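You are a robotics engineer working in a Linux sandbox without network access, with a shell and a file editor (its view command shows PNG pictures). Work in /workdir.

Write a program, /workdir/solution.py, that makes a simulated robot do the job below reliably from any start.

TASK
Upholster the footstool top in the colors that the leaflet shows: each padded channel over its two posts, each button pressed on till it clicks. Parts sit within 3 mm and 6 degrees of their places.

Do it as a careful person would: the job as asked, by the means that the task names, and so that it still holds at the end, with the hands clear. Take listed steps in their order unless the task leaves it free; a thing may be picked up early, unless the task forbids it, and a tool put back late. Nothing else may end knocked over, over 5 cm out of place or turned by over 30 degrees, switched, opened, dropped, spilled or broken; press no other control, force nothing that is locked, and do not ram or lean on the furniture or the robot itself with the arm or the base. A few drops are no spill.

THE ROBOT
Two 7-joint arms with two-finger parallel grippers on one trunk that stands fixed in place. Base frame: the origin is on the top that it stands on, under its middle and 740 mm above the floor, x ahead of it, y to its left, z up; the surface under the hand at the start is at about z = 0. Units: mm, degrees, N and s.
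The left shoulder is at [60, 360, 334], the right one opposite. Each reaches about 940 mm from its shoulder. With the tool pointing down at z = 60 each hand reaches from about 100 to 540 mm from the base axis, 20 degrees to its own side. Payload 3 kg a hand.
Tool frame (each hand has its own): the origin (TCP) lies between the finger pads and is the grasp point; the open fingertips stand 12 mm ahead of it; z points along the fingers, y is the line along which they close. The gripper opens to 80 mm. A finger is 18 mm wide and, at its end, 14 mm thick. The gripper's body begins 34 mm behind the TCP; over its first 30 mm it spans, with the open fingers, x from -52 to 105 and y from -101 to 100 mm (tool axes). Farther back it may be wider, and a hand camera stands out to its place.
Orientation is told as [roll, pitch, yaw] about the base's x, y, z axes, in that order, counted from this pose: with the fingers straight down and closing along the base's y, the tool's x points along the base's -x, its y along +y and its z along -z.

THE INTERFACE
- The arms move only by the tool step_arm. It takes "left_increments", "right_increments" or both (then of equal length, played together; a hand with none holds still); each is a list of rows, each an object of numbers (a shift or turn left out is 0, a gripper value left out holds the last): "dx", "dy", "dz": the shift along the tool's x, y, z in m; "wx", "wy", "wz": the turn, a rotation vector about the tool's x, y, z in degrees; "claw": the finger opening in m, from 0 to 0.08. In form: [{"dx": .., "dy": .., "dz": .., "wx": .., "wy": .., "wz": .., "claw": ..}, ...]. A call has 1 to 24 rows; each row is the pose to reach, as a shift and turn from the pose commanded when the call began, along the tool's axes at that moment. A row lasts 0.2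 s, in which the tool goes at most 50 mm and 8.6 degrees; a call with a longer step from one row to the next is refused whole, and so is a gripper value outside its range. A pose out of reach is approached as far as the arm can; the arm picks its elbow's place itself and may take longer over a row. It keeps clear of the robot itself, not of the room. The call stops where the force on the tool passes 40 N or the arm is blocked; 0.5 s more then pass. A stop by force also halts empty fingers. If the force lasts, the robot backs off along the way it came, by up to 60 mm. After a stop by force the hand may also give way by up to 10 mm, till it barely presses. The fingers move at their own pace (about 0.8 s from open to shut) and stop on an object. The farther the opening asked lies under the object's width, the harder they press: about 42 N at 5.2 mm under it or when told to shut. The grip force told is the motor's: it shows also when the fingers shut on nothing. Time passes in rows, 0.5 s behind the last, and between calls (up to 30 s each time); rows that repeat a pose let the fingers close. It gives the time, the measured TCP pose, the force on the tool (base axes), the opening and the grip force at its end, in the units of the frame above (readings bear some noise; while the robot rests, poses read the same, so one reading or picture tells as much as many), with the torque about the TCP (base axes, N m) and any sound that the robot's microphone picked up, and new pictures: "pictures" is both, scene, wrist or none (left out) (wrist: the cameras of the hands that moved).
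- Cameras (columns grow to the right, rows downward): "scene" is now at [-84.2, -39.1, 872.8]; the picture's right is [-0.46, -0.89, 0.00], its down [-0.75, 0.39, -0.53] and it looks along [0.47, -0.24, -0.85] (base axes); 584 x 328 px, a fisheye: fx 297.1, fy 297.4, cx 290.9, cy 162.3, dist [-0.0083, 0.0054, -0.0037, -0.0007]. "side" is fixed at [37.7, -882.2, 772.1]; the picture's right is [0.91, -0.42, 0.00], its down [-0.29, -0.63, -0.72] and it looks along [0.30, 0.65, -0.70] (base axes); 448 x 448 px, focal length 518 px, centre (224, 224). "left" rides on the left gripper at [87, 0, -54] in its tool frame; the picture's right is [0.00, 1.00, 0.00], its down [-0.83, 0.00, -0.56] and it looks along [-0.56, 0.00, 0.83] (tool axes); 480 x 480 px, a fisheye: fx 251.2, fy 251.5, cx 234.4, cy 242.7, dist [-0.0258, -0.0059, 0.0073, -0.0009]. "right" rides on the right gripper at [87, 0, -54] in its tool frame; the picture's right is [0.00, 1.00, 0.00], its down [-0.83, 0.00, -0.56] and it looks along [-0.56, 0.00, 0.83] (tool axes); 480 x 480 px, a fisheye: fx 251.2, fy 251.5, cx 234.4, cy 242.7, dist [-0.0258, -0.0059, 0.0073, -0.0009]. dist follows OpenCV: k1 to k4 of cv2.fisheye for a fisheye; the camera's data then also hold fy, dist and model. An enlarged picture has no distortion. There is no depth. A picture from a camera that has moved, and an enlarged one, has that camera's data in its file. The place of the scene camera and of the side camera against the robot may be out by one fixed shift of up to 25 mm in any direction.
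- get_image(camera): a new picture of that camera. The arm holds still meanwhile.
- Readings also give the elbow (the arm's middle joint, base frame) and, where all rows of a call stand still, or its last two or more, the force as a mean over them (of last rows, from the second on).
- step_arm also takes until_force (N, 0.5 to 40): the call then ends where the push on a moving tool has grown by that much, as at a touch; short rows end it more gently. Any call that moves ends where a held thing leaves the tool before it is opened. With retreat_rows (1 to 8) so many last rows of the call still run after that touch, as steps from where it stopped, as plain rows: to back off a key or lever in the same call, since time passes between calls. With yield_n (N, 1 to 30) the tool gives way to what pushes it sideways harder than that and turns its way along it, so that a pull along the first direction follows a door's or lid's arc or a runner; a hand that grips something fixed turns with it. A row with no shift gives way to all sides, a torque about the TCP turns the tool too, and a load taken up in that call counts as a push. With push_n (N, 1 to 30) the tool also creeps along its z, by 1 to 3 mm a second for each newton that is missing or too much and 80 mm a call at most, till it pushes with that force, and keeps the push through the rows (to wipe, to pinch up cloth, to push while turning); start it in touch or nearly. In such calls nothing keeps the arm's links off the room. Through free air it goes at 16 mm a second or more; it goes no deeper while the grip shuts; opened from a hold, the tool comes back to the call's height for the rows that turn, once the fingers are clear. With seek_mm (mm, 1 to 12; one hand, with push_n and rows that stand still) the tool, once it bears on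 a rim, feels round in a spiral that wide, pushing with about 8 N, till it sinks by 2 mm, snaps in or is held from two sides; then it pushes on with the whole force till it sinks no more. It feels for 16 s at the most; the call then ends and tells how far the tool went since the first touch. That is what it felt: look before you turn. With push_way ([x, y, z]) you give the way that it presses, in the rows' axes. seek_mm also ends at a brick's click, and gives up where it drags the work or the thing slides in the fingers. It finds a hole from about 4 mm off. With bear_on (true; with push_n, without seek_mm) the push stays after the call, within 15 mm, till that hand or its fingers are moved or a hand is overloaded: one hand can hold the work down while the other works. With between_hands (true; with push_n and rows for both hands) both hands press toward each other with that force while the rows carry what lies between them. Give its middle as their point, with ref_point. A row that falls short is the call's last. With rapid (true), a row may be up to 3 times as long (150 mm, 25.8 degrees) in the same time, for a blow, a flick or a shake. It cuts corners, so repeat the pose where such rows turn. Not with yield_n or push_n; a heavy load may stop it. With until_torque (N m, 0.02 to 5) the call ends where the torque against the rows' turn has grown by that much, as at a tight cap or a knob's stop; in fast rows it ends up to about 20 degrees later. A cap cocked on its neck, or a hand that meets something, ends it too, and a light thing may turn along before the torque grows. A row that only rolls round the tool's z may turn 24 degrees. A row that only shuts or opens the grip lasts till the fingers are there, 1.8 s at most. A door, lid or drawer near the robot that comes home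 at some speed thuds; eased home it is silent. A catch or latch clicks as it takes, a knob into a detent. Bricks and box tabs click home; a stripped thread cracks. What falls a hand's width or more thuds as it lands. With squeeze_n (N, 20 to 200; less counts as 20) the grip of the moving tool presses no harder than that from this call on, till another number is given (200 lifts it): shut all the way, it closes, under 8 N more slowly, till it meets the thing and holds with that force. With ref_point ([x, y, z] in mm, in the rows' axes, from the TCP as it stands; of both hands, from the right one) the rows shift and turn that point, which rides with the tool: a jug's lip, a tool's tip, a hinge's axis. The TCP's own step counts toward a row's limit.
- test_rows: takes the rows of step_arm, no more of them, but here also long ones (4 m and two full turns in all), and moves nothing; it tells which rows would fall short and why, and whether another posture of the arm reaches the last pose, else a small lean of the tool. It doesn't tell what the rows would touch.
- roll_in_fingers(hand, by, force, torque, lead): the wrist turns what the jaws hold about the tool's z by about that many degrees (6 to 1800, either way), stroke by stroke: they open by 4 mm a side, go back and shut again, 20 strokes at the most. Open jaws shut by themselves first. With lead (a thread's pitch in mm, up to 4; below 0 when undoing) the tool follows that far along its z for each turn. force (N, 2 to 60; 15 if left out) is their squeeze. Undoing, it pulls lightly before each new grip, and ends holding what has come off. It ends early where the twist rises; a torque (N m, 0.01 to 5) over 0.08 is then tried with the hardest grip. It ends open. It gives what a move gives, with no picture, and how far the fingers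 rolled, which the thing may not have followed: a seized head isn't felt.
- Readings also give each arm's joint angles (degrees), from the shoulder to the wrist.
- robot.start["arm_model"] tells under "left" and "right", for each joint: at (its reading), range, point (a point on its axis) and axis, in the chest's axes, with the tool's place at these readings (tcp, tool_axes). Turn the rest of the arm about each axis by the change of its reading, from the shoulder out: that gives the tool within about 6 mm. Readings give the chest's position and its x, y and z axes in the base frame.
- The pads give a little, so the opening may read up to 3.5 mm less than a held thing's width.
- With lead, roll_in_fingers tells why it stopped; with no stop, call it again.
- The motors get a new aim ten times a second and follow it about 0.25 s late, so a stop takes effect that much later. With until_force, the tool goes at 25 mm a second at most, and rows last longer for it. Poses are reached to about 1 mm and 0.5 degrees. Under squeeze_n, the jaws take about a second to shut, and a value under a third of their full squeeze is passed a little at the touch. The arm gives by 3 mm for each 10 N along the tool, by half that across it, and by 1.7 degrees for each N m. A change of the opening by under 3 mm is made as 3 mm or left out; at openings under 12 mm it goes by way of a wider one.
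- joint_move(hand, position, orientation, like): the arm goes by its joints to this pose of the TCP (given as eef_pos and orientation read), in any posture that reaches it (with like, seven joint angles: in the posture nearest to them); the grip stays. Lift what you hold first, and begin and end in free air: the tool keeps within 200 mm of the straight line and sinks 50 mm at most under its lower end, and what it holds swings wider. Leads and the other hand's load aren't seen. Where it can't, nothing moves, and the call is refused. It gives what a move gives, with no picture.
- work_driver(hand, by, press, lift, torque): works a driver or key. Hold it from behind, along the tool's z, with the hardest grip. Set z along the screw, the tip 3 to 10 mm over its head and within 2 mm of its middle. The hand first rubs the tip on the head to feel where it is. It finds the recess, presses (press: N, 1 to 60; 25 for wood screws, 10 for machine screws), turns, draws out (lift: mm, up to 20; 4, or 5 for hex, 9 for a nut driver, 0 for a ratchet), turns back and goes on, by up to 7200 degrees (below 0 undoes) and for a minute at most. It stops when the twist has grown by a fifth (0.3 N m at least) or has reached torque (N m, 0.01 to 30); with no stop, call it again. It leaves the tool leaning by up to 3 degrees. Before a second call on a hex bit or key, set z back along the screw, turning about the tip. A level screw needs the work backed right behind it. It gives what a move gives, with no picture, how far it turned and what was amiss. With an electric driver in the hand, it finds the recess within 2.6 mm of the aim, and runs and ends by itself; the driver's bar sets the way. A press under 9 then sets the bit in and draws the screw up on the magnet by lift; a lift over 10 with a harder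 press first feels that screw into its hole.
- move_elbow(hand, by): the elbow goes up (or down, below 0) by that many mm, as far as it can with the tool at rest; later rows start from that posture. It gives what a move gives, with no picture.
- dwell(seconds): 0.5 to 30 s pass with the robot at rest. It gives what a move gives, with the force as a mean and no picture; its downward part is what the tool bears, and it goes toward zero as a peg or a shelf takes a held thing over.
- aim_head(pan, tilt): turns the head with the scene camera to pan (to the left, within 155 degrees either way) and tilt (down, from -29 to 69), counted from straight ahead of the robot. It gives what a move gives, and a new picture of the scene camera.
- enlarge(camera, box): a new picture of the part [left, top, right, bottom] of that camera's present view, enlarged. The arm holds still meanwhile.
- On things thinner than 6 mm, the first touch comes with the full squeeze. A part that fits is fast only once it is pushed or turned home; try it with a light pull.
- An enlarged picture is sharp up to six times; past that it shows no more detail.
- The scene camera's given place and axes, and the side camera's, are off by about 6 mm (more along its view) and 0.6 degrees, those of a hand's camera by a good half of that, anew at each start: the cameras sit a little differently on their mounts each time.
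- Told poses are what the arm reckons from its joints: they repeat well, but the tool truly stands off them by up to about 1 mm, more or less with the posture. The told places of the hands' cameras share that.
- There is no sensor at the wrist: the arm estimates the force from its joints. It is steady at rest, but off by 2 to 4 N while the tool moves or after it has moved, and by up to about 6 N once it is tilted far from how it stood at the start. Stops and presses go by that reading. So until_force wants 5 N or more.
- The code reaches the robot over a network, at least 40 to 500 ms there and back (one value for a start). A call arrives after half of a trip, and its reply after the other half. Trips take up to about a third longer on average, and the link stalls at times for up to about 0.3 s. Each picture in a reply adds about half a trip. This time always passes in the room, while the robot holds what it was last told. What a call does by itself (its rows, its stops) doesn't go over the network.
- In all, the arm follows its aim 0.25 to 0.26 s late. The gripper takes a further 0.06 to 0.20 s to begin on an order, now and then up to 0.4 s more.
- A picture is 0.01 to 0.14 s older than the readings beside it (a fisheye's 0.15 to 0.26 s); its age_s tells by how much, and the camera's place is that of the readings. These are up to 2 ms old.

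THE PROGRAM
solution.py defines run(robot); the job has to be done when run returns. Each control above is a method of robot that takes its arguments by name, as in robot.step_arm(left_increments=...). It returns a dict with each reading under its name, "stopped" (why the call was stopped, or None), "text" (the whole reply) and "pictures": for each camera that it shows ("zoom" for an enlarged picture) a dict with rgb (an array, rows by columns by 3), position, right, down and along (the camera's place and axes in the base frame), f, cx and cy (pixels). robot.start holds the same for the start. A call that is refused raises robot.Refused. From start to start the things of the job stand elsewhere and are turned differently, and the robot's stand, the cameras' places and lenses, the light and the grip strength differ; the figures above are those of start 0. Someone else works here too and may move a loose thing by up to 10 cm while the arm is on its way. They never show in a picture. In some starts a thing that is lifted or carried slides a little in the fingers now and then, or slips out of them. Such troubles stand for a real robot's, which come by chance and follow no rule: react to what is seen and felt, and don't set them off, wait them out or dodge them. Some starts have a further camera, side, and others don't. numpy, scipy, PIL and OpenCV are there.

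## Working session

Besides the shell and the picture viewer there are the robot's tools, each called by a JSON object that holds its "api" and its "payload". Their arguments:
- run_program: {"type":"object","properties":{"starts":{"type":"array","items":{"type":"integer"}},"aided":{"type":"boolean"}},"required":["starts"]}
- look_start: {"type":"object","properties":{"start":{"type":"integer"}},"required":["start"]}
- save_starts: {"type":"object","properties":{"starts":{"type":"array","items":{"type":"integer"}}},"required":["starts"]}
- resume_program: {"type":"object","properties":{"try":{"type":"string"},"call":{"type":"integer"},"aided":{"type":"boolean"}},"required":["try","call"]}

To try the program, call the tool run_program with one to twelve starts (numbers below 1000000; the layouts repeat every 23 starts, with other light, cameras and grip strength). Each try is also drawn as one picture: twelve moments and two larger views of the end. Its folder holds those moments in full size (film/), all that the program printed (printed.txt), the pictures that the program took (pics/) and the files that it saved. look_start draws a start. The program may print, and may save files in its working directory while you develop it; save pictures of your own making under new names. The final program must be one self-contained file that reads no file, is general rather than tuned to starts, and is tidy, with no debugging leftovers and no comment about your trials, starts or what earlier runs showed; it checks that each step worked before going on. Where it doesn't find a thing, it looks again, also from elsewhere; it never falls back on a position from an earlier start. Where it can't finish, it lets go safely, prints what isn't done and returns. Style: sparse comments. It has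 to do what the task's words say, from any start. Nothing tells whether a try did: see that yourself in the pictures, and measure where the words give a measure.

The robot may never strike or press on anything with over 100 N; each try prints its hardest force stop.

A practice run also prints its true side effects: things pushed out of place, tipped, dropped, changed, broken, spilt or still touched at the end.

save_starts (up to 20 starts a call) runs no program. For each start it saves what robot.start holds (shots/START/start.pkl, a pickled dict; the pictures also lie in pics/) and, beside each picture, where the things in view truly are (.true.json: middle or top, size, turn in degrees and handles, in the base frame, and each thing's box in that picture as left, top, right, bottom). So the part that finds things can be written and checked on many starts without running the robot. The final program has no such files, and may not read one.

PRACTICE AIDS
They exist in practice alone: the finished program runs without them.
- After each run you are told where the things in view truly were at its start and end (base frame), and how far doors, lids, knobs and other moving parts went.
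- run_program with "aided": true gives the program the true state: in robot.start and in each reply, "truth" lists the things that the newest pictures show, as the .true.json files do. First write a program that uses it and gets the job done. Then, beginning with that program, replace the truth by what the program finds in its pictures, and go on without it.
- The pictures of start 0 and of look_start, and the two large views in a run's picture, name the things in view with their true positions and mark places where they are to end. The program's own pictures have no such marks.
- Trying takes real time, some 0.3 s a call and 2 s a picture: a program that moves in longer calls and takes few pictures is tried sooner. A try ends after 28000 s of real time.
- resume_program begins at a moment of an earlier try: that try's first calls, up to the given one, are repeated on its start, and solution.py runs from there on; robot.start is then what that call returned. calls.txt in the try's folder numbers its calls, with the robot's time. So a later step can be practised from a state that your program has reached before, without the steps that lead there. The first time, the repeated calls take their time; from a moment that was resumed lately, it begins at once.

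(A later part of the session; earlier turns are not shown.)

{"api": "run_program", "payload": {"starts": [115,128,122,120], "aided": true}}

```text
start 115: the program ran to its end; ended at 2397 s after 1495 calls; force stops 1, the hardest at 40 N; side effects: none; picture: runs/022_start115/film.png
truly, at the start (base frame, mm): footstool board middle [299.0, -185.0, 25.0], turned -2.0 degrees; padded channel middle [296.0, 76.0, 16.0], turned -79.0 degrees; padded channel middle [556.0, 184.0, 16.0], turned -60.0 degrees; padded channel middle [316.0, -472.0, 16.0], turned -108.0 degrees; padded channel middle [335.0, -364.0, 16.0], turned -87.0 degrees; covered button middle [243.0, 172.0, 7.0], turned -81.0 degrees; covered button middle [132.0, 184.0, 7.0], turned -68.0 degrees; covered button middle [206.0, -8.0, 7.0], turned 95.0 degrees; covered button middle [419.0, -12.0, 7.0], turned -166.0 degrees; covered button middle [287.0, -575.0, 7.0], turned 114.0 degrees; covered button middle [169.0, -335.0, 7.0], turned 79.0 degrees; covered button middle [474.0, -587.0, 7.0], turned 21.0 degrees; covered button middle [460.0, -437.0, 7.0], turned 103.0 degrees; leaflet middle [562.0, -173.0, 133.0], turned -89.0 degrees; wiring chart middle [811.0, -150.0, 195.0], turned 90.0 degrees
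truly, at the end (base frame, mm): footstool board middle [299.0, -185.0, 25.0], turned -2.0 degrees; padded channel middle [214.0, -183.0, 30.0], turned -2.0 degrees; padded channel middle [270.0, -184.0, 30.0], turned 178.0 degrees; padded channel middle [326.0, -187.0, 30.0], turned 178.0 degrees; padded channel middle [384.0, -188.0, 30.0], turned -2.0 degrees; covered button middle [213.0, -225.0, 50.0], turned 42.0 degrees; covered button middle [215.0, -141.0, 51.0], turned 33.0 degrees; covered button middle [269.0, -227.0, 50.0], turned 12.0 degrees; covered button middle [272.0, -143.0, 50.0], turned 172.0 degrees; covered button middle [328.0, -144.0, 50.0], turned -149.0 degrees; covered button middle [169.0, -335.0, 7.0], turned 79.0 degrees; covered button middle [385.0, -146.0, 50.0], turned -33.0 degrees; covered button middle [382.0, -230.0, 50.0], turned 145.0 degrees
#77 INJECT high teal channel (330.1 90.2 157.3 y90.7 t8.8)
#79 the teal channel slipped out of the fingers
#133 the cream channel is not where it was
#146 INJECT high cream channel (390.0 209.8 240.4 y-134.7 t6.3)
#148 the cream channel slipped out of the fingers
#179 the cream channel slipped out of the fingers
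#241 the grey channel slipped out of the fingers
#338 INJECT board orange channel (244.6 -160.9 103.8 y36.7 t0.2)
#340 the orange channel slipped out of the fingers
#489 INJECT tilt cream button (300.4 163.5 122.7 y-179.3 t80.3)
#491 the cream button slipped out of the fingers
#830 INJECT tilt orange button (300.0 134.9 126.3 y4.5 t89.1)
#832 the orange button slipped out of the fingers
#1012 no grip on the teal button suits its place
#1064 no grip on the teal button suits its place
#1117 no grip on the teal button suits its place
#1168 no grip on the teal button suits its place
#1220 no grip on the teal button suits its place
#1273 no grip on the teal button suits its place
#1354 INJECT high grey button (450.8 -599.5 205.9 y-135.1 t0.9)
#1356 the grey button slipped out of the fingers
#1403 no hand gets at the teal button
#1406 no hand gets at the teal button
#1414 no hand gets at the teal button
#1424 no hand gets at the teal button
#1428 no hand gets at the teal button
#1433 no hand gets at the teal button
#1444 no hand gets at the teal button
#1450 no hand gets at the teal button
#1454 no hand gets at the teal button
#1459 no hand gets at the teal button
#1465 no hand gets at the teal button
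#1472 no hand gets at the teal button
#1473 Not done: button 5
views 305 cpu 320 MB 533

start 128: the program ran to its end; ended at 2279 s after 1422 calls; force stops 0; side effects: none; picture: runs/022_start128/film.png
truly, at the start (base frame, mm): footstool board middle [325.0, -80.0, 25.0], turned -47.0 degrees; padded channel middle [198.0, 47.0, 16.0], turned -46.0 degrees; padded channel middle [151.0, 111.0, 16.0], turned -43.0 degrees; padded channel middle [481.0, -359.0, 16.0], turned -33.0 degrees; padded channel middle [455.0, -219.0, 16.0], turned -49.0 degrees; covered button middle [314.0, 336.0, 7.0], turned -8.0 degrees; covered button middle [39.0, 133.0, 7.0], turned -114.0 degrees; covered button middle [62.0, 202.0, 7.0], turned -69.0 degrees; covered button middle [134.0, -211.0, 7.0], turned -167.0 degrees; covered button middle [600.0, -372.0, 7.0], turned 175.0 degrees; covered button middle [621.0, -76.0, 7.0], turned -144.0 degrees; covered button middle [585.0, -193.0, 7.0], turned -93.0 degrees; covered button middle [235.0, -248.0, 7.0], turned -51.0 degrees; leaflet middle [458.0, 119.0, 133.0], turned -50.0 degrees; wiring chart middle [680.0, 256.0, 195.0], turned 135.0 degrees
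truly, at the end (base frame, mm): footstool board middle [327.0, -78.0, 25.0], turned -46.0 degrees; padded channel middle [268.0, -17.0, 30.0], turned 134.0 degrees; padded channel middle [306.0, -58.0, 30.0], turned -46.0 degrees; padded channel middle [345.0, -98.0, 30.0], turned -46.0 degrees; padded channel middle [385.0, -139.0, 30.0], turned -46.0 degrees; covered button middle [297.0, 12.0, 50.0], turned -25.0 degrees; covered button middle [237.0, -46.0, 50.0], turned -64.0 degrees; covered button middle [276.0, -87.0, 50.0], turned -43.0 degrees; covered button middle [336.0, -29.0, 50.0], turned -72.0 degrees; covered button middle [315.0, -128.0, 50.0], turned -130.0 degrees; covered button middle [375.0, -70.0, 50.0], turned -121.0 degrees; covered button middle [354.0, -169.0, 50.0], turned -106.0 degrees; covered button middle [414.0, -111.0, 50.0], turned 87.0 degrees
#66 INJECT tilt teal channel (149.7 -120.4 149.8 y45.0 t75.5)
#68 the teal channel slipped out of the fingers
#135 INJECT tilt cream channel (330.6 -389.8 150.4 y44.8 t77.3)
#137 the cream channel slipped out of the fingers
#204 the grey channel slipped out of the fingers
#293 INJECT tilt orange channel (449.7 -330.1 149.7 y45.1 t76.0)
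#295 the orange channel slipped out of the fingers
#404 INJECT near cream button (237.0 -55.5 84.6 y42.0 t0.3)
#406 the cream button slipped out of the fingers
#571 INJECT tilt orange button (139.6 220.4 127.8 y44.7 t82.3)
#573 the orange button slipped out of the fingers
#678 INJECT near orange button (338.3 -35.7 85.0 y23.0 t0.1)
#680 the orange button slipped out of the fingers
#854 INJECT tilt teal button (404.4 -269.7 131.0 y89.6 t66.9)
#856 the teal button slipped out of the fingers
#1013 no hand gets at the teal button
#1157 no hand gets at the teal button
#1254 the grip on the teal button is wrong
#1259 the teal button calls for another approach
#1297 INJECT near grey button (348.7 -183.5 85.4 y35.6 t0.2)
#1299 the grey button slipped out of the fingers
#1388 the right arm would fall short
#1391 the right arm would fall short
#1419 The footstool top is upholstered.
views 305 cpu 285 MB 538

start 122: the program ran to its end; ended at 2100 s after 1236 calls; force stops 0; side effects: none; picture: runs/022_start122/film.png
truly, at the start (base frame, mm): footstool board middle [361.0, -72.0, 25.0], turned -45.0 degrees; padded channel middle [214.0, 53.0, 16.0], turned -37.0 degrees; padded channel middle [106.0, 107.0, 16.0], turned -50.0 degrees; padded channel middle [496.0, -339.0, 16.0], turned -30.0 degrees; padded channel middle [500.0, -193.0, 16.0], turned -42.0 degrees; covered button middle [110.0, -53.0, 7.0], turned -17.0 degrees; covered button middle [110.0, -172.0, 7.0], turned -95.0 degrees; covered button middle [208.0, 247.0, 7.0], turned -63.0 degrees; covered button middle [-59.0, 54.0, 7.0], turned 129.0 degrees; covered button middle [254.0, -271.0, 7.0], turned 68.0 degrees; covered button middle [334.0, -261.0, 7.0], turned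 108.0 degrees; covered button middle [580.0, -221.0, 7.0], turned 3.0 degrees; covered button middle [612.0, -403.0, 7.0], turned 109.0 degrees; leaflet middle [484.0, 128.0, 133.0], turned -46.0 degrees; wiring chart middle [680.0, 256.0, 195.0], turned 135.0 degrees
truly, at the end (base frame, mm): footstool board middle [361.0, -71.0, 25.0], turned -45.0 degrees; padded channel middle [299.0, -10.0, 30.0], turned -45.0 degrees; padded channel middle [340.0, -51.0, 30.0], turned -45.0 degrees; padded channel middle [380.0, -90.0, 30.0], turned -45.0 degrees; padded channel middle [419.0, -130.0, 30.0], turned -45.0 degrees; covered button middle [270.0, -41.0, 50.0], turned 14.0 degrees; covered button middle [329.0, 19.0, 50.0], turned 152.0 degrees; covered button middle [310.0, -81.0, 50.0], turned 139.0 degrees; covered button middle [369.0, -21.0, 50.0], turned -108.0 degrees; covered button middle [409.0, -61.0, 50.0], turned 130.0 degrees; covered button middle [350.0, -120.0, 50.0], turned -117.0 degrees; covered button middle [390.0, -160.0, 50.0], turned -9.0 degrees; covered button middle [449.0, -101.0, 50.0], turned 135.0 degrees
#65 INJECT near teal channel (300.7 -8.8 84.7 y-46.2 t0.2)
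#67 the teal channel slipped out of the fingers
#108 INJECT board cream channel (387.2 -53.1 101.4 y96.6 t0.2)
#110 the cream channel slipped out of the fingers
#219 INJECT near grey channel (385.2 -84.5 84.7 y-42.1 t0.1)
#221 the grey channel slipped out of the fingers
#312 the orange channel slipped out of the fingers
#390 the orange channel slipped out of the fingers
#446 INJECT near cream button (261.8 -30.8 85.3 y11.4 t0.0)
#448 the cream button slipped out of the fingers
#592 INJECT tilt cream button (195.1 -209.4 124.2 y-95.2 t87.8)
#594 the cream button slipped out of the fingers
#627 the left arm would fall short
#758 INJECT near orange button (363.4 -27.4 84.9 y14.6 t0.1)
#760 the orange button slipped out of the fingers
#858 INJECT board teal button (285.8 31.4 113.5 y154.7 t0.2)
#860 the teal button slipped out of the fingers
#925 the right arm would fall short
#928 the right arm would fall short
#942 INJECT board teal button (353.2 -10.0 111.0 y128.7 t0.1)
#944 the teal button slipped out of the fingers
#1006 no hand gets at the teal button
#1234 The footstool top is upholstered.
views 258 cpu 215 MB 497

start 120: the program ran to its end; ended at 2318 s after 1251 calls; force stops 0; side effects: none; picture: runs/022_start120/film.png
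truly, at the start (base frame, mm): footstool board middle [336.0, -151.0, 25.0], turned -90.0 degrees; padded channel middle [520.0, 241.0, 16.0], turned 153.0 degrees; padded channel middle [265.0, 66.0, 16.0], turned -117.0 degrees; padded channel middle [281.0, -551.0, 16.0], turned -117.0 degrees; padded channel middle [358.0, -338.0, 16.0], turned -83.0 degrees; covered button middle [357.0, 186.0, 7.0], turned -146.0 degrees; covered button middle [416.0, 268.0, 7.0], turned -63.0 degrees; covered button middle [135.0, 263.0, 7.0], turned 32.0 degrees; covered button middle [181.0, -163.0, 7.0], turned 17.0 degrees; covered button middle [567.0, -474.0, 7.0], turned 88.0 degrees; covered button middle [478.0, -437.0, 7.0], turned -31.0 degrees; covered button middle [275.0, -416.0, 7.0], turned 10.0 degrees; covered button middle [44.0, -239.0, 7.0], turned 91.0 degrees; leaflet middle [576.0, -136.0, 133.0], turned -90.0 degrees; wiring chart middle [811.0, -150.0, 195.0], turned 90.0 degrees
truly, at the end (base frame, mm): footstool board middle [334.0, -151.0, 25.0], turned -90.0 degrees; padded channel middle [333.0, -65.0, 30.0], turned 90.0 degrees; padded channel middle [334.0, -123.0, 30.0], turned 90.0 degrees; padded channel middle [332.0, -178.0, 30.0], turned -90.0 degrees; padded channel middle [333.0, -235.0, 30.0], turned -90.0 degrees; covered button middle [375.0, -65.0, 50.0], turned -1.0 degrees; covered button middle [291.0, -66.0, 50.0], turned -93.0 degrees; covered button middle [291.0, -122.0, 50.0], turned 105.0 degrees; covered button middle [375.0, -122.0, 50.0], turned -137.0 degrees; covered button middle [375.0, -178.0, 50.0], turned 128.0 degrees; covered button middle [291.0, -179.0, 50.0], turned -27.0 degrees; covered button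 middle [291.0, -235.0, 50.0], turned 7.0 degrees; covered button middle [375.0, -235.0, 50.0], turned 115.0 degrees
#66 INJECT high teal channel (539.8 299.6 255.8 y46.8 t20.7)
#68 the teal channel slipped out of the fingers
#127 INJECT board cream channel (390.2 -84.1 114.7 y72.0 t0.1)
#129 the cream channel slipped out of the fingers
#234 INJECT near grey channel (332.5 -179.6 84.7 y-87.1 t0.0)
#236 the grey channel slipped out of the fingers
#274 the orange channel slipped out of the fingers
#339 INJECT near cream button (298.1 -55.5 85.4 y97.7 t0.2)
#341 the cream button slipped out of the fingers
#440 INJECT tilt cream button (390.1 253.8 124.3 y176.8 t87.1)
#442 the cream button slipped out of the fingers
#562 INJECT tilt orange button (260.0 130.6 125.3 y41.7 t87.2)
#564 the orange button slipped out of the fingers
#593 the grip on the orange button is wrong
#619 no hand gets at the orange button
#721 INJECT board orange button (309.3 -103.6 109.5 y71.5 t0.2)
#723 the orange button slipped out of the fingers
#875 no grip on the teal button suits its place
#928 no grip on the teal button suits its place
#982 no grip on the teal button suits its place
#994 INJECT board teal button (395.7 -77.4 113.6 y-138.1 t0.2)
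#996 the teal button slipped out of the fingers
#1141 INJECT high grey button (360.2 -420.3 156.2 y5.3 t25.5)
#1143 the grey button slipped out of the fingers
#1249 The footstool top is upholstered.
views 260 cpu 216 MB 498
```

```bash
cd /workdir && grep -n "" runs/022_start115/trace.txt | awk '$2>=955 && $2<=1070' | grep -v "view \|check_load\|sight" | cut -c1-210 | head -50; echo; grep "examine ->" runs/022_*/trace.txt | cut -c10-200
```

```text
636: 958 1615.4       POSTURE [-104.0, -2.0, 42.0, 135.0, -17.0, 52.0, -57.0] [-115.0, -2.0, 53.0, 135.0, -17.0, 51.0, -57.0]
643: 968 1627.6  set_down right [[0.03 left grip0/0/0] [1.89 right grip0/0/0]]
644: 968 1627.6   enter right way0.2(359.5 -539.9 14.3 y66.0 t0.0)[0.0, 0.0, 50.0][-31.0, 1.0, -0.0, 165.0, -0.0, 14.0, -97.0]
645: 969 1634.4       POSTURE [-52.0, 1.0, 20.0, 165.0, -2.0, 14.0, -95.0] [-31.0, 1.0, -0.0, 165.0, -0.0, 14.0, -97.0]
647: 974 1640.6      ! step_arm stopped in row 10 (right hand): the force on the tool changed by as mu None [359.2, -540.2, 14.2] [1.0, -2.0, -0.0]
648: 975 1641.7   release -> teal button(359.7 -540.2 -0.1 y-23.9 t0.2)1.00
649: 976 1643.5  pick right teal button(359.7 -540.2 0.0 y-23.9 t0.0)1.00 grip0/0/0 way0.1(359.7 -540.2 14.7 y66.1 t0.0)[0.0, 0.0, 50.0][-31.0, 1.0, -0.0, 165.0, -0.0, 14.0, -97.0]
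650: 976 1643.5   enter right way0.1(359.7 -540.2 14.7 y66.1 t0.0)[0.0, 0.0, 50.0][-31.0, 1.0, -0.0, 165.0, -0.0, 14.0, -97.0]
651: 977 1646.5       POSTURE [-55.0, 1.0, 24.0, 165.0, -1.0, 14.0, -97.0] [-31.0, 1.0, -0.0, 165.0, -0.0, 14.0, -97.0]
658: 986 1655.7  set_down right [[0.03 left grip0/0/0] [1.89 right grip0/0/0]]
659: 986 1655.7   enter right way0.0(389.5 -569.9 14.8 y66.0 t0.0)[0.0, 0.0, 50.0][-33.0, 6.0, -0.0, 158.0, -0.0, 17.0, -99.0]
661: 992 1667.1      ! step_arm stopped in row 10 (right hand): the force on the tool changed by as mu None [389.2, -570.5, 14.8] [3.0, -1.0, -2.0]
662: 993 1668.2   release -> teal button(389.7 -570.5 0.0 y-24.3 t0.2)1.00
663: 994 1670.0  pick right teal button(389.7 -570.5 0.0 y-24.3 t0.0)1.00 grip0/0/0 way0.0(389.7 -570.5 14.7 y65.7 t0.0)[0.0, 0.0, 50.0][-33.0, 6.0, -0.0, 158.0, -0.0, 17.0, -98.0]
664: 994 1670.0   enter right way0.0(389.7 -570.5 14.7 y65.7 t0.0)[0.0, 0.0, 50.0][-33.0, 6.0, -0.0, 158.0, -0.0, 17.0, -98.0]

start115/trace.txt: 100  170.8 examine -> Trueteal channel(331.1 91.0 -0.3 y92.0 t6.1)1.00 up0.99 err [0.3, -0.7, -0.4] true tilt 0
start115/trace.txt: 167  268.7 examine -> Truecream channel(389.5 208.6 0.5 y45.4 t2.3)1.00 up1.00 err [0.9, 0.1, 0.5] true tilt 0
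start115/trace.txt: 198  317.2 examine -> Truecream channel(389.6 209.0 0.3 y45.3 t0.9)1.00 up1.00 err [-0.6, -0.1, 0.3] true tilt 0
start115/trace.txt: 262  429.4 examine -> Truegrey channel(322.1 -175.9 37.4 y87.4 t16.5)1.00 up0.96 err [0.6, 0.2, 0.8] true tilt 16
start115/trace.txt: 298  489.6 examine -> Truegrey channel(270.5 60.0 0.7 y60.1 t1.6)1.00 up1.00 err [0.2, -0.4, 0.7] true tilt 0
start115/trace.txt: 364  598.0 examine -> Trueorange channel(245.6 -159.4 47.8 y38.1 t7.3)1.00 up0.99 err [0.0, 1.0, -0.4] true tilt 5
start115/trace.txt: 411  687.8 examine -> Trueorange channel(272.1 61.9 0.3 y59.3 t1.2)1.00 up1.00 err [0.0, -0.4, 0.3] true tilt 0
start115/trace.txt: 517  868.8 examine -> Truecream button(300.2 133.0 15.7 y179.9 t5.3)1.00 up-1.00 err [0.8, 0.2, 1.7] true tilt 180
start115/trace.txt: 552  926.5 examine -> Truecream button(258.7 41.3 15.4 y73.4 t6.5)1.00 up-0.99 err [0.4, 1.0, 1.4] true tilt 180
start115/trace.txt: 593 1000.4 examine -> Truecream button(259.2 71.5 15.6 y-3.8 t5.2)1.00 up-1.00 err [-0.2, 0.2, 1.7] true tilt 180
start115/trace.txt: 630 1060.7 examine -> Truecream button(252.5 76.1 15.6 y-14.7 t8.1)1.00 up-0.99 err [0.5, -0.2, 1.7] true tilt 180
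start115/trace.txt: 667 1127.1 examine -> Truecream button(259.2 79.9 15.9 y-179.1 t10.2)1.00 up-0.98 err [-0.3, -0.0, 2.0] true tilt 180
start115/trace.txt: 711 1206.9 examine -> Truecream button(259.1 41.7 15.5 y-179.0 t2.5)1.00 up-1.00 err [0.0, -0.6, 1.5] true tilt 180
start115/trace.txt: 753 1280.1 examine -> Truecream button(272.8 27.8 13.4 y-42.3 t88.0)1.00 up-0.04 err [1.4, -0.8, 0.2] true tilt 90
start115/trace.txt: 792 1350.1 examine -> Truecream button(271.2 59.3 0.1 y134.8 t1.4)1.00 up1.00 err [0.3, 0.4, 0.1] true tilt 0
start115/trace.txt: 858 1449.5 examine -> Trueorange button(300.1 134.9 14.8 y156.5 t79.3)1.00 up-0.19 err [-0.4, 0.2, 0.5] true tilt 100
start115/trace.txt: 898 1516.0 examine -> Trueorange button(270.2 1.1 0.3 y-85.0 t0.5)1.00 up1.00 err [1.3, 0.1, 0.3] true tilt 0
start115/trace.txt:1374 2168.2 examine -> Truegrey button(451.5 -599.1 -0.4 y177.8 t1.0)1.00 up1.00 err [0.6, -1.0, -0.4] true tilt 0
start120/trace.txt:  92  177.7 examine -> Trueteal channel(535.7 297.1 0.8 y45.8 t2.1)1.00 up1.00 err [-0.6, -0.3, 0.8] true tilt 0
start120/trace.txt: 154  291.5 examine -> Truecream channel(391.4 -86.0 44.3 y76.2 t35.8)1.00 up0.81 err [0.1, 0.6, 0.3] true tilt 33
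start120/trace.txt: 193  374.0 examine -> Truecream channel(270.4 90.6 0.0 y59.0 t4.2)1.00 up1.00 err [-0.2, -0.4, -0.0] true tilt 0
start120/trace.txt: 256  491.2 examine -> Truegrey channel(335.4 -178.5 14.4 y90.3 t3.9)1.00 up1.00 err [0.5, 0.5, 0.3] true tilt 0
start120/trace.txt: 303  588.2 examine -> Trueorange channel(347.4 -372.5 1.0 y151.0 t1.2)1.00 up1.00 err [-0.9, 0.4, 1.0] true tilt 0
start120/trace.txt: 360  685.2 examine -> Truecream button(298.7 -56.0 47.7 y-138.7 t24.2)1.00 up0.91 err [-0.2, -0.2, 0.1] true tilt 24
start120/trace.txt: 397  754.4 examine -> Truecream button(270.4 60.4 0.6 y85.9 t13.0)1.00 up0.97 err [-0.0, -0.1, 0.5] true tilt 0
start120/trace.txt: 460  858.6 examine -> Truecream button(392.7 197.1 12.7 y-153.1 t68.5)1.00 up0.37 err [0.3, -1.4, 0.3] true tilt 65
start120/trace.txt: 500  942.9 examine -> Truecream button(302.1 153.4 0.3 y1.4 t0.7)1.00 up1.00 err [0.1, 0.4, 0.3] true tilt 0
start120/trace.txt: 585 1095.6 examine -> Trueorange button(143.1 255.9 9.9 y-138.6 t41.6)1.00 up0.75 err [4.5, -4.3, 8.1] true tilt 0
start120/trace.txt: 619 1164.1 examine -> Trueorange button(73.2 272.9 14.9 y75.3 t79.0)1.00 up-0.19 err [-65.2, 8.5, 6.6] true tilt 0
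start120/trace.txt: 651 1253.4 examine -> Falseorange button(73.2 272.9 14.9 y75.3 t79.0)0.00 up-0.19 err [-65.2, 8.5, 6.6] true tilt 0
start120/trace.txt: 742 1418.5 examine -> Trueorange button(317.1 -92.1 57.0 y-89.9 t74.6)1.00 up-0.27 err [-0.3, 0.5, 0.1] true tilt 93
start120/trace.txt: 786 1512.1 examine -> Trueorange button(267.4 59.7 0.0 y-5.8 t0.1)1.00 up1.00 err [-0.6, -0.3, 0.0] true tilt 0
start120/trace.txt:1014 1876.4 examine -> Trueteal button(398.6 -77.2 49.7 y-92.1 t11.7)1.00 up0.98 err [0.2, 0.4, -0.5] true tilt 17
start120/trace.txt:1050 1951.7 examine -> Trueteal button(267.4 25.5 0.2 y-90.9 t0.2)1.00 up1.00 err [0.4, 0.5, 0.2] true tilt 0
start120/trace.txt:1164 2156.9 examine -> Truegrey button(361.0 -419.8 0.1 y137.8 t0.3)1.00 up1.00 err [-0.0, 0.3, 0.1] true tilt 0
start122/trace.txt:  89  153.1 examine -> Trueteal channel(299.4 -11.9 14.1 y134.7 t3.3)1.00 up1.00 err [-0.0, -0.5, 0.1] true tilt 0
start122/trace.txt: 136  241.4 examine -> Truecream channel(390.2 -56.2 42.6 y105.0 t39.8)1.00 up0.77 err [-0.7, -0.2, -0.1] true tilt 38
start122/trace.txt: 179  329.8 examine -> Truecream channel(328.3 -357.4 0.6 y120.8 t0.7)1.00 up1.00 err [0.2, -0.2, 0.5] true tilt 0
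start122/trace.txt: 243  438.8 examine -> Truegrey channel(384.6 -85.9 50.0 y138.0 t2.1)1.00 up1.00 err [-0.9, -0.6, 0.0] true tilt 0
start122/trace.txt: 280  507.2 examine -> Truegrey channel(360.4 -359.5 0.5 y89.9 t0.2)1.00 up1.00 err [-0.5, 0.5, 0.5] true tilt 0
start122/trace.txt: 340  612.1 examine -> Trueorange channel(470.7 -175.2 7.1 y136.4 t15.8)1.00 up0.96 err [-1.1, -0.2, -0.5] true tilt 16
start122/trace.txt: 379  684.8 examine -> Trueorange channel(449.8 -300.0 0.1 y149.7 t5.3)1.00 up1.00 err [-0.0, 0.2, 0.0] true tilt 0
start122/trace.txt: 411  735.5 examine -> Trueorange channel(449.9 -300.1 -0.1 y149.8 t0.7)1.00 up1.00 err [-0.9, -0.2, -0.1] true tilt 0
start122/trace.txt: 467  825.9 examine -> Truecream button(228.5 -0.7 16.2 y179.7 t0.6)1.00 up-1.00 err [-0.5, -0.6, 2.2] true tilt 180
start122/trace.txt: 508  904.6 examine -> Truecream button(448.4 -268.5 13.7 y-120.3 t87.4)1.00 up0.05 err [0.6, -0.0, 1.0] true tilt 90
start122/trace.txt: 546  967.9 examine -> Truecream button(479.5 -269.0 0.1 y-124.2 t0.1)1.00 up1.00 err [-0.6, -0.0, 0.1] true tilt 0
start122/trace.txt: 614 1069.4 examine -> Truecream button(195.0 -212.0 13.5 y6.5 t90.0)1.00 up-0.00 err [-1.0, -0.1, 0.5] true tilt 90
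start122/trace.txt: 655 1136.6 examine -> Truecream button(207.8 -149.9 -0.3 y48.7 t0.1)1.00 up1.00 err [-0.2, 0.1, -0.3] true tilt 0
start122/trace.txt: 779 1335.7 examine -> Trueorange button(365.6 -26.5 49.2 y-42.8 t28.5)1.00 up0.88 err [-0.1, 0.5, 0.4] true tilt 10
start122/trace.txt: 814 1396.0 examine -> Trueorange button(447.1 -269.6 -0.4 y77.2 t0.1)1.00 up1.00 err [-0.9, 0.4, -0.4] true tilt 0
start122/trace.txt: 879 1497.9 examine -> Trueteal button(240.3 83.2 -0.0 y-137.2 t0.6)1.00 up1.00 err [0.2, -0.8, -0.0] true tilt 0
start122/trace.txt:1006 1709.8 examine -> Trueteal button(70.7 271.5 15.5 y45.7 t74.9)1.00 up-0.26 err [-264.4, 255.5, -36.3] true tilt 0
start122/trace.txt:1108 1903.5 examine -> Trueteal button(352.8 -4.1 51.3 y-130.8 t88.6)1.00 up0.02 err [0.5, -0.6, 1.5] true tilt 90
start122/trace.txt:1145 1969.2 examine -> Trueteal button(210.3 -151.1 0.2 y-175.8 t0.4)1.00 up1.00 err [0.3, -0.1, 0.2] true tilt 0
start128/trace.txt:  92  145.8 examine -> Trueteal channel(145.4 -125.7 -0.3 y45.1 t0.6)1.00 up1.00 err [-0.4, -0.6, -0.3] true tilt 0
start128/trace.txt: 161  255.3 examine -> Truecream channel(326.4 -394.8 0.5 y44.7 t0.2)1.00 up1.00 err [0.4, 0.2, 0.5] true tilt 0
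start128/trace.txt: 222  346.8 examine -> Truegrey channel(488.5 -323.6 34.1 y127.8 t6.3)1.00 up-0.99 err [-0.5, -0.1, 2.2] true tilt 180
start128/trace.txt: 258  411.2 examine -> Truegrey channel(474.2 -334.0 0.8 y119.4 t1.0)1.00 up1.00 err [0.3, -0.2, 0.8] true tilt 0
start128/trace.txt: 324  512.6 examine -> Trueorange channel(391.3 -390.2 32.4 y44.9 t1.4)1.00 up-1.00 err [0.2, 0.5, 0.4] true tilt 180
start128/trace.txt: 365  587.3 examine -> Trueorange channel(392.6 -326.9 -0.1 y150.1 t5.1)1.00 up1.00 err [-0.2, -0.7, -0.1] true tilt 0
start128/trace.txt: 424  672.8 examine -> Truecream button(242.0 -56.2 46.1 y80.0 t19.9)1.00 up0.94 err [-0.7, -0.2, 0.7] true tilt 24
start128/trace.txt: 460  726.9 examine -> Truecream button(420.9 -270.4 0.0 y128.5 t0.2)1.00 up1.00 err [-0.1, -0.4, 0.0] true tilt 0
start128/trace.txt: 595  938.9 examine -> Trueorange button(136.7 221.9 13.6 y45.0 t90.0)1.00 up0.00 err [-0.2, 0.1, 0.6] true tilt 90
start128/trace.txt: 630  995.7 examine -> Trueorange button(150.7 150.0 0.0 y-132.7 t0.2)1.00 up1.00 err [-0.3, -0.0, 0.0] true tilt 0
start128/trace.txt: 702 1092.5 examine -> Trueorange button(335.7 -34.9 52.1 y75.3 t66.8)1.00 up0.39 err [0.5, -0.2, 0.9] true tilt 24
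start128/trace.txt: 743 1167.5 examine -> Trueorange button(415.7 -271.9 1.0 y-45.2 t21.8)1.00 up0.93 err [0.3, 0.1, 0.5] true tilt 0
start128/trace.txt: 783 1236.8 examine -> Trueorange button(418.2 -271.6 -0.0 y130.6 t0.2)1.00 up1.00 err [-0.9, 0.4, -0.0] true tilt 0
start128/trace.txt: 875 1365.2 examine -> Trueteal button(424.2 -272.7 15.4 y-177.4 t7.6)1.00 up-0.99 err [-0.2, -0.0, 1.4] true tilt 180
start128/trace.txt:1013 1607.6 examine -> Trueteal button(73.6 -276.6 13.6 y-176.7 t80.4)1.00 up-0.17 err [-167.6, -31.7, 5.4] true tilt 0
start128/trace.txt:1157 1891.8 examine -> Trueteal button(73.4 -444.5 14.9 y103.3 t78.4)1.00 up-0.20 err [-168.2, -194.7, 6.5] true tilt 0
start128/trace.txt:1242 2041.5 examine -> Falseteal button(73.4 -444.5 14.9 y103.3 t78.4)0.00 up-0.20 err [-168.2, -194.7, 6.5] true tilt 0
start128/trace.txt:1319 2139.5 examine -> Truegrey button(349.0 -184.2 48.9 y136.5 t3.9)1.00 up1.00 err [-0.3, 0.4, 0.9] true tilt 8
start128/trace.txt:1356 2200.5 examine -> Truegrey button(420.5 -265.6 1.1 y-85.3 t4.7)1.00 up1.00 err [-0.1, 0.3, 1.1] true tilt 0
```

View /workdir/runs/022_start115/film.png

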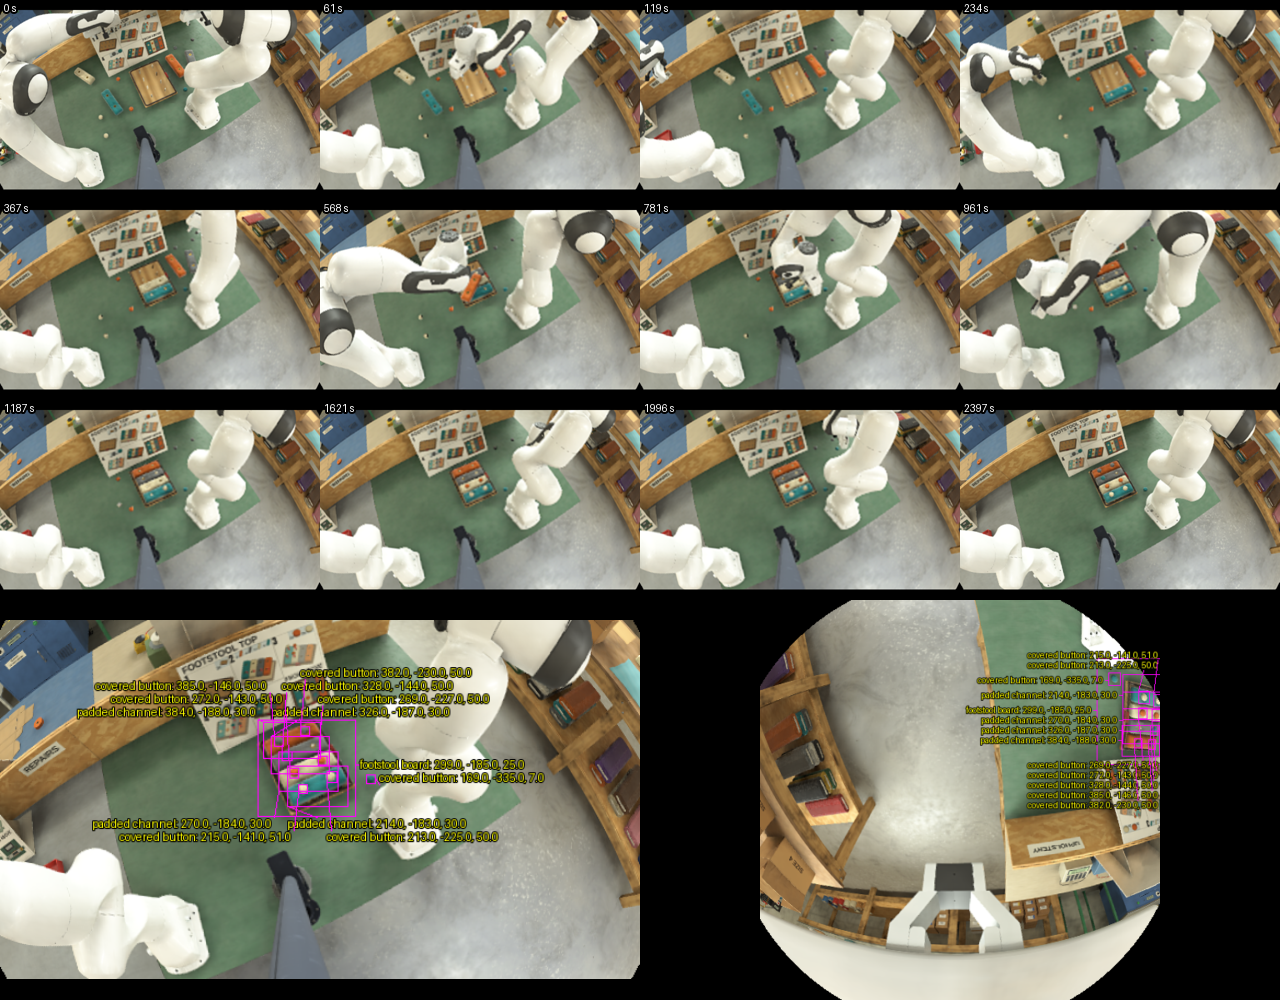

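```bash
cd /workdir && sed -n '517,756p' runs/022_start115/trace.txt | grep "plan_rescue\|release ->\|examine ->\|enter" | cut -c1-190; echo; sed -n '875,1015p' runs/022_start128/trace.txt | grep "plan_rescue\|release ->\|examine\|find_fallen\|survey" | cut -c1-200
```

```text
 802 1363.5   enter left way0.0(216.0 -140.3 57.6 y-14.4 t0.0)[0.0, 0.0, 50.0][73.0, 15.0, -0.0, 133.0, -0.0, 33.0, 58.0]
 811 1373.7   release -> cream button(215.4 -141.2 43.1 y-103.8 t0.1)1.00
 817 1381.8   enter left way0.0(206.2 -7.6 14.7 y-39.1 t0.0)[0.0, 0.0, 50.0][68.0, 6.0, 0.0, 157.0, -0.0, 17.0, 29.0]
 858 1449.5 examine -> Trueorange button(300.1 134.9 14.8 y156.5 t79.3)1.00 up-0.19 err [-0.4, 0.2, 0.5] true tilt 100
 858 1449.5  plan_rescue -> [right way0.3(298.6 128.2 20.0 y81.5 t22.0)[0.0, 0.0, 50.0][33.0, 19.0, 27.0, 144.0, -4.0, -2.0, -20.0] 40]
 859 1452.4  enter right way0.3(298.6 128.2 20.0 y81.5 t22.0)[0.0, 0.0, 50.0][33.0, 19.0, 27.0, 144.0, -4.0, -2.0, -20.0]
 869 1474.5   enter right way0.8(270.6 2.2 14.3 y62.7 t45.0)[0.0, 0.0, 50.0][61.0, 32.0, -0.0, 111.0, -1.0, 82.0, -1.0]
 878 1487.4   release -> orange button(270.0 -0.2 7.1 y-23.6 t33.8)0.00
 898 1516.0 examine -> Trueorange button(270.2 1.1 0.3 y-85.0 t0.5)1.00 up1.00 err [1.3, 0.1, 0.3] true tilt 0
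 899 1519.8   enter left way0.2(270.2 1.1 14.7 y-121.0 t0.0)[0.0, 0.0, 50.0][60.0, 8.0, 0.0, 153.0, -0.0, 19.0, -61.0]
 912 1541.2   enter left way0.1(268.9 -227.4 58.3 y-128.0 t0.0)[0.0, 0.0, 50.0][70.0, 28.0, -0.0, 111.0, -0.0, 41.0, -58.0]
 921 1552.4   release -> orange button(268.7 -226.7 43.9 y142.4 t0.4)1.00
 930 1564.7   enter left way0.3(418.6 -12.6 14.7 y19.6 t0.0)[0.0, 0.0, 50.0][46.0, 20.0, -0.0, 134.0, -0.0, 26.0, 66.0]
 940 1577.7   enter left way0.0(272.1 -142.7 57.3 y-1.9 t0.0)[0.0, 0.0, 50.0][67.0, 17.0, -0.0, 128.0, -0.0, 34.0, 65.0]
 949 1589.3   release -> orange button(271.3 -142.5 43.6 y-91.8 t0.1)1.00
 954 1596.1   enter right way0.7(286.7 -574.0 14.7 y33.3 t0.0)[0.0, 0.0, 50.0][-160.0, 8.0, 107.0, 170.0, -33.0, 15.0, -54.0]
 968 1627.6   enter right way0.2(359.5 -539.9 14.3 y66.0 t0.0)[0.0, 0.0, 50.0][-31.0, 1.0, -0.0, 165.0, -0.0, 14.0, -97.0]
 975 1641.7   release -> teal button(359.7 -540.2 -0.1 y-23.9 t0.2)1.00
 976 1643.5   enter right way0.1(359.7 -540.2 14.7 y66.1 t0.0)[0.0, 0.0, 50.0][-31.0, 1.0, -0.0, 165.0, -0.0, 14.0, -97.0]
 986 1655.7   enter right way0.0(389.5 -569.9 14.8 y66.0 t0.0)[0.0, 0.0, 50.0][-33.0, 6.0, -0.0, 158.0, -0.0, 17.0, -99.0]
 993 1668.2   release -> teal button(389.7 -570.5 0.0 y-24.3 t0.2)1.00
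 994 1670.0   enter right way0.0(389.7 -570.5 14.7 y65.7 t0.0)[0.0, 0.0, 50.0][-33.0, 6.0, -0.0, 158.0, -0.0, 17.0, -98.0]
1004 1681.8   enter right way0.0(389.2 -569.9 14.7 y66.0 t0.0)[0.0, 0.0, 50.0][-33.0, 6.0, -0.0, 158.0, -0.0, 17.0, -99.0]
1011 1692.3   release -> teal button(390.5 -570.1 -0.1 y-23.7 t0.1)1.00
1012 1694.1   enter right way0.0(390.5 -570.1 14.7 y66.3 t0.0)[0.0, 0.0, 50.0][-32.0, 6.0, -0.0, 157.0, -0.0, 17.0, -99.0]
1021 1706.0   enter right way0.0(389.1 -570.2 14.7 y66.0 t0.0)[0.0, 0.0, 50.0][-33.0, 6.0, -0.0, 158.0, -0.0, 17.0, -99.0]
1028 1716.4   release -> teal button(390.2 -570.0 -0.4 y-23.8 t0.0)1.00
1029 1718.2   enter right way0.0(390.2 -570.0 14.7 y66.2 t0.0)[0.0, 0.0, 50.0][-32.0, 6.0, -0.0, 158.0, -0.0, 17.0, -99.0]
1039 1729.6   enter right way0.0(389.3 -570.3 14.9 y66.0 t0.0)[0.0, 0.0, 50.0][-33.0, 6.0, -0.0, 158.0, -0.0, 17.0, -99.0]
1046 1739.7   release -> teal button(389.9 -569.7 -0.1 y-23.9 t0.3)1.00
1047 1741.5   enter right way0.0(389.9 -569.7 14.7 y66.1 t0.0)[0.0, 0.0, 50.0][-32.0, 6.0, -0.0, 158.0, -0.0, 17.0, -99.0]
1057 1753.1   enter right way0.0(390.0 -568.7 15.0 y66.0 t0.0)[0.0, 0.0, 50.0][-32.0, 5.0, -0.0, 158.0, -0.0, 17.0, -98.0]
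1063 1762.6   release -> teal button(390.4 -569.7 -0.1 y-23.9 t0.3)1.00
1064 1764.5   enter right way0.0(390.4 -569.7 14.7 y66.1 t0.0)[0.0, 0.0, 50.0][-32.0, 6.0, -0.0, 158.0, -0.0, 17.0, -99.0]
1074 1776.6   enter right way0.0(389.4 -569.5 14.3 y66.0 t0.0)[0.0, 0.0, 50.0][-32.0, 6.0, -0.0, 158.0, -0.0, 17.0, -98.0]
1081 1786.3   release -> teal button(389.7 -570.1 0.1 y-24.1 t0.1)1.00
1082 1788.1   enter right way0.0(389.7 -570.1 14.7 y65.9 t0.0)[0.0, 0.0, 50.0][-33.0, 6.0, -0.0, 158.0, -0.0, 17.0, -98.0]
1092 1799.7   enter right way0.0(389.4 -570.2 15.4 y66.0 t0.0)[0.0, 0.0, 50.0][-33.0, 5.0, -0.0, 158.0, -0.0, 17.0, -99.0]
1098 1808.6   release -> teal button(390.2 -570.0 -0.4 y-24.1 t0.4)1.00
1099 1810.4   enter right way0.0(390.2 -570.0 14.7 y65.9 t0.0)[0.0, 0.0, 50.0][-32.0, 6.0, -0.0, 158.0, -0.0, 17.0, -98.0]
1109 1821.8   enter right way0.0(389.6 -569.6 14.6 y66.0 t0.0)[0.0, 0.0, 50.0][-32.0, 6.0, -0.0, 158.0, -0.0, 17.0, -98.0]
1116 1832.2   release -> teal button(390.5 -570.2 -0.3 y-23.7 t0.0)1.00

1375 2221.3   release -> grey button(352.7 -169.4 44.0 y12.6 t0.2)1.00
1412 2268.4   release -> grey button(413.6 -111.8 43.6 y54.7 t0.1)1.00
```

```bash
cd /workdir && sed -n '562,622p' runs/022_start120/trace.txt | grep "plan_rescue\|release ->\|examine\|find_fallen\|survey" | cut -c1-200; echo;  sed -n '925,1110p' runs/022_start122/trace.txt | grep "plan_rescue\|release ->\|examine\|find_fallen\|survey" | cut -c1-200
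```

```text
 838 1594.8   release -> teal button(419.7 -539.7 -0.1 y-95.9 t0.1)1.00
 856 1622.5   release -> teal button(419.5 -540.1 -0.2 y-95.9 t0.1)1.00
 874 1650.5   release -> teal button(419.8 -540.2 0.0 y-96.2 t0.3)1.00
 891 1678.0   release -> teal button(420.8 -540.3 -0.4 y-95.7 t0.3)1.00
```

```bash
cd /workdir && cat > dev/tr.sh <<'EOF'
#!/bin/sh
# tr.sh RUN FROM TO [pattern]
awk -v a=$2 -v b=$3 '$1>=a && $1<=b' /workdir/runs/$1*/trace.txt | grep -E "${4:-.}" | cut -c1-${W:-190}
EOF
chmod +x dev/tr.sh; W=130 dev/tr.sh 022_start115 517 756 "plan_rescue|release ->|  enter"; echo; dev/tr.sh 022_start128 875 1015 "plan_rescue|release ->|examine|find_fallen"
```

```text
 517  868.8  plan_rescue -> [right way0.2(304.7 134.2 19.0 y-165.1 t22.0)[0.0, 0.0, 50.0][57.0, 29.0, 1.0, 111.0, 17.0, 58.0, -148
 518  872.4  enter right way0.2(304.7 134.2 19.0 y-165.1 t22.0)[0.0, 0.0, 50.0][57.0, 29.0, 1.0, 111.0, 17.0, 58.0, -148.0]
 524  883.8   enter right way1.8(270.9 61.6 19.3 y62.0 t55.0)[0.0, 0.0, 50.0][63.0, 48.0, 0.0, 85.0, 1.0, 102.0, 1.0]
 533  899.3   release -> cream button(269.9 59.7 13.8 y60.0 t82.2)0.00
 552  926.5  plan_rescue -> [right way0.4(263.3 39.9 18.7 y163.4 t22.0)[0.0, 0.0, 50.0][61.0, 12.0, -4.0, 140.0, 35.0, 40.0, -137.
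 553  929.8  enter right way0.4(263.3 39.9 18.7 y163.4 t22.0)[0.0, 0.0, 50.0][61.0, 12.0, -4.0, 140.0, 35.0, 40.0, -137.0]
 559  941.0   enter right way1.8(271.2 92.5 19.2 y62.7 t55.0)[0.0, 0.0, 50.0][64.0, 53.0, 0.0, 75.0, 1.0, 107.0, 1.0]
 568  955.0   release -> cream button(270.2 89.8 13.8 y-23.8 t84.0)0.00
 593 1000.4  plan_rescue -> [left way0.2(263.1 69.0 19.0 y146.2 t22.0)[0.0, 0.0, 50.0][51.0, 6.0, 1.0, 147.0, 9.0, 48.0, -169.0] 4
 594 1003.8  enter left way0.2(263.1 69.0 19.0 y146.2 t22.0)[0.0, 0.0, 50.0][51.0, 6.0, 1.0, 147.0, 9.0, 48.0, -169.0]
 600 1015.2   enter left way1.7(271.1 58.5 19.7 y-52.4 t55.0)[0.0, 0.0, 50.0][54.0, 32.0, -0.0, 113.0, 1.0, 89.0, 1.0]
 609 1030.2   release -> cream button(269.3 60.1 14.7 y132.2 t82.4)0.00
 630 1060.7  plan_rescue -> [left way0.4(257.3 74.8 19.0 y165.3 t22.0)[0.0, 0.0, 50.0][51.0, 4.0, -1.0, 151.0, 18.0, 45.0, -160.0]
 631 1063.8  enter left way0.4(257.3 74.8 19.0 y165.3 t22.0)[0.0, 0.0, 50.0][51.0, 4.0, -1.0, 151.0, 18.0, 45.0, -160.0]
 637 1077.0   enter left way1.8(271.2 58.4 19.4 y-53.9 t55.0)[0.0, 0.0, 50.0][55.0, 32.0, -0.0, 113.0, 1.0, 89.0, 0.0]
 646 1091.6   release -> cream button(269.9 60.7 14.1 y126.0 t85.1)0.00
 667 1127.1  plan_rescue -> [right way0.2(259.7 81.0 19.3 y-119.1 t22.0)[0.0, 0.0, 50.0][65.0, 23.0, 0.0, 120.0, 2.0, 59.0, -177.0
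 668 1130.2  enter right way0.2(259.7 81.0 19.3 y-119.1 t22.0)[0.0, 0.0, 50.0][65.0, 23.0, 0.0, 120.0, 2.0, 59.0, -177.0]
 678 1153.4   enter right way1.3(271.3 62.1 16.4 y60.8 t50.0)[0.0, 0.0, 50.0][63.0, 43.0, 0.0, 91.0, 1.0, 95.0, 1.0]
 687 1168.7   release -> cream button(269.6 60.6 13.8 y48.6 t82.4)0.00
 711 1206.9  plan_rescue -> [left way1.2(259.0 41.4 18.9 y-104.0 t50.0)[0.0, 0.0, 50.0][72.0, 25.0, 0.0, 126.0, -24.0, 77.0, -16.0
 712 1210.1  enter left way1.2(259.0 41.4 18.9 y-104.0 t50.0)[0.0, 0.0, 50.0][72.0, 25.0, 0.0, 126.0, -24.0, 77.0, -16.0]
 719 1225.0   enter left way1.9(272.1 27.5 17.0 y129.3 t30.0)[0.0, 0.0, 50.0][56.0, 17.0, 0.0, 131.0, 3.0, 62.0, -177.0]
 728 1240.0   release -> cream button(270.2 29.2 15.1 y102.8 t82.4)0.00
 753 1280.1  plan_rescue -> [left way0.2(268.4 33.2 18.8 y-57.3 t12.0)[0.0, 0.0, 50.0][58.0, -1.0, -0.0, 167.0, -0.0, 2.0, 1.0] 40
 754 1283.0  enter left way0.2(268.4 33.2 18.8 y-57.3 t12.0)[0.0, 0.0, 50.0][58.0, -1.0, -0.0, 167.0, -0.0, 2.0, 1.0]

 875 1365.2  find_fallen [v182 v183 v184] button teal [424.5, -272.3, 8.4] 24 -> (424.8 -272.0 8.4 y-177.4 t7.6) up-0.99 0.70
 875 1365.2 examine -> Trueteal button(424.2 -272.7 15.4 y-177.4 t7.6)1.00 up-0.99 err [-0.2, -0.0, 1.4] true tilt 180
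 875 1365.2  plan_rescue -> [right way1.2(424.8 -272.0 19.1 y-162.4 t29.0)[0.0, 0.0, 50.0][15.0, 14.0, -0.0, 136.0, -2.0, 59.0, -182.0] 40]
 891 1395.9   release -> teal button(419.9 -269.8 13.7 y17.8 t85.9)0.00
 892 1397.8 examine teal button(420.0 -270.0 0.0 y-0.0 t0.0)0.00
 902 1414.1  find_fallen [v186 v187 v188] button teal [420.0, -270.0, 42.0] 160 -> (416.2 -271.9 12.9 y-91.1 t85.1) up0.09 0.37
 913 1429.8  find_fallen [v189 v190 v191] button teal [416.2, -271.9, 12.9] 24 -> (416.1 -271.9 12.2 y103.3 t80.9) up-0.16 0.34
 913 1429.8  find_fallen [v186 v187 v188] button teal [420.0, -270.0, 42.0] 160 -> (325.2 -131.3 60.5 y-136.8 t59.2) up0.51 0.28
 923 1444.5  find_fallen [v192 v193 v194] button teal [325.2, -131.3, 60.5] 24 -> (316.5 -129.3 58.1 y90.8 t89.7) up0.01 0.23
 923 1444.5  find_fallen [v186 v187 v188] button teal [420.0, -270.0, 42.0] 160 -> (325.8 -155.0 60.7 y31.0 t79.0) up-0.19 0.25
 941 1478.8  find_fallen [v195 v196 v197] button teal [650.0, -270.0, 42.0] 160 -> (585.4 -204.3 19.3 y-179.5 t0.1) up-1.00 0.15
 955 1504.2  find_fallen [v198 v199 v200] button teal [535.0, -70.8, 42.0] 160 -> (401.1 -75.3 57.2 y88.2 t31.0) up-0.86 0.20
 968 1527.7  find_fallen [v201 v202 v203] button teal [305.0, -70.8, 42.0] 160 -> (248.5 -62.9 58.0 y-46.0 t90.0) up0.00 0.37
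 978 1546.2  find_fallen [v204 v205 v206] button teal [248.5, -62.9, 58.0] 24 -> (258.1 -48.3 57.0 y-126.8 t89.6) up0.01 0.24
 978 1546.2  find_fallen [v201 v202 v203] button teal [305.0, -70.8, 42.0] 160 -> (322.3 12.9 55.9 y-23.9 t90.0) up0.00 0.34
 988 1561.2  find_fallen [v207 v208 v209] button teal [322.3, 12.9, 55.9] 24 -> (307.4 -6.8 58.2 y-127.6 t90.0) up-0.00 0.30
 988 1561.2  find_fallen [v201 v202 v203] button teal [305.0, -70.8, 42.0] 160 -> (227.5 -69.9 59.9 y-67.9 t79.0) up-0.19 0.31
 998 1579.8  find_fallen [v210 v211 v212] button teal [227.5, -69.9, 59.9] 24 -> (213.3 -62.1 59.8 y-119.7 t80.4) up0.17 0.23
1013 1607.6  find_fallen [v213 v214 v215] button teal [190.0, -270.0, 42.0] 160 -> (70.5 -281.2 13.9 y139.6 t78.9) up-0.19 0.33
1013 1607.6  find_fallen [v213 v214 v215] button teal [70.5, -281.2, 13.9] 24 -> (67.4 -279.7 12.4 y-176.7 t80.4) up-0.17 0.35
1013 1607.6 examine -> Trueteal button(73.6 -276.6 13.6 y-176.7 t80.4)1.00 up-0.17 err [-167.6, -31.7, 5.4] true tilt 0
1013 1607.6  plan_rescue -> None
1013 1607.6 examine teal button(73.6 -276.6 13.6 y-176.7 t80.4)0.00
```

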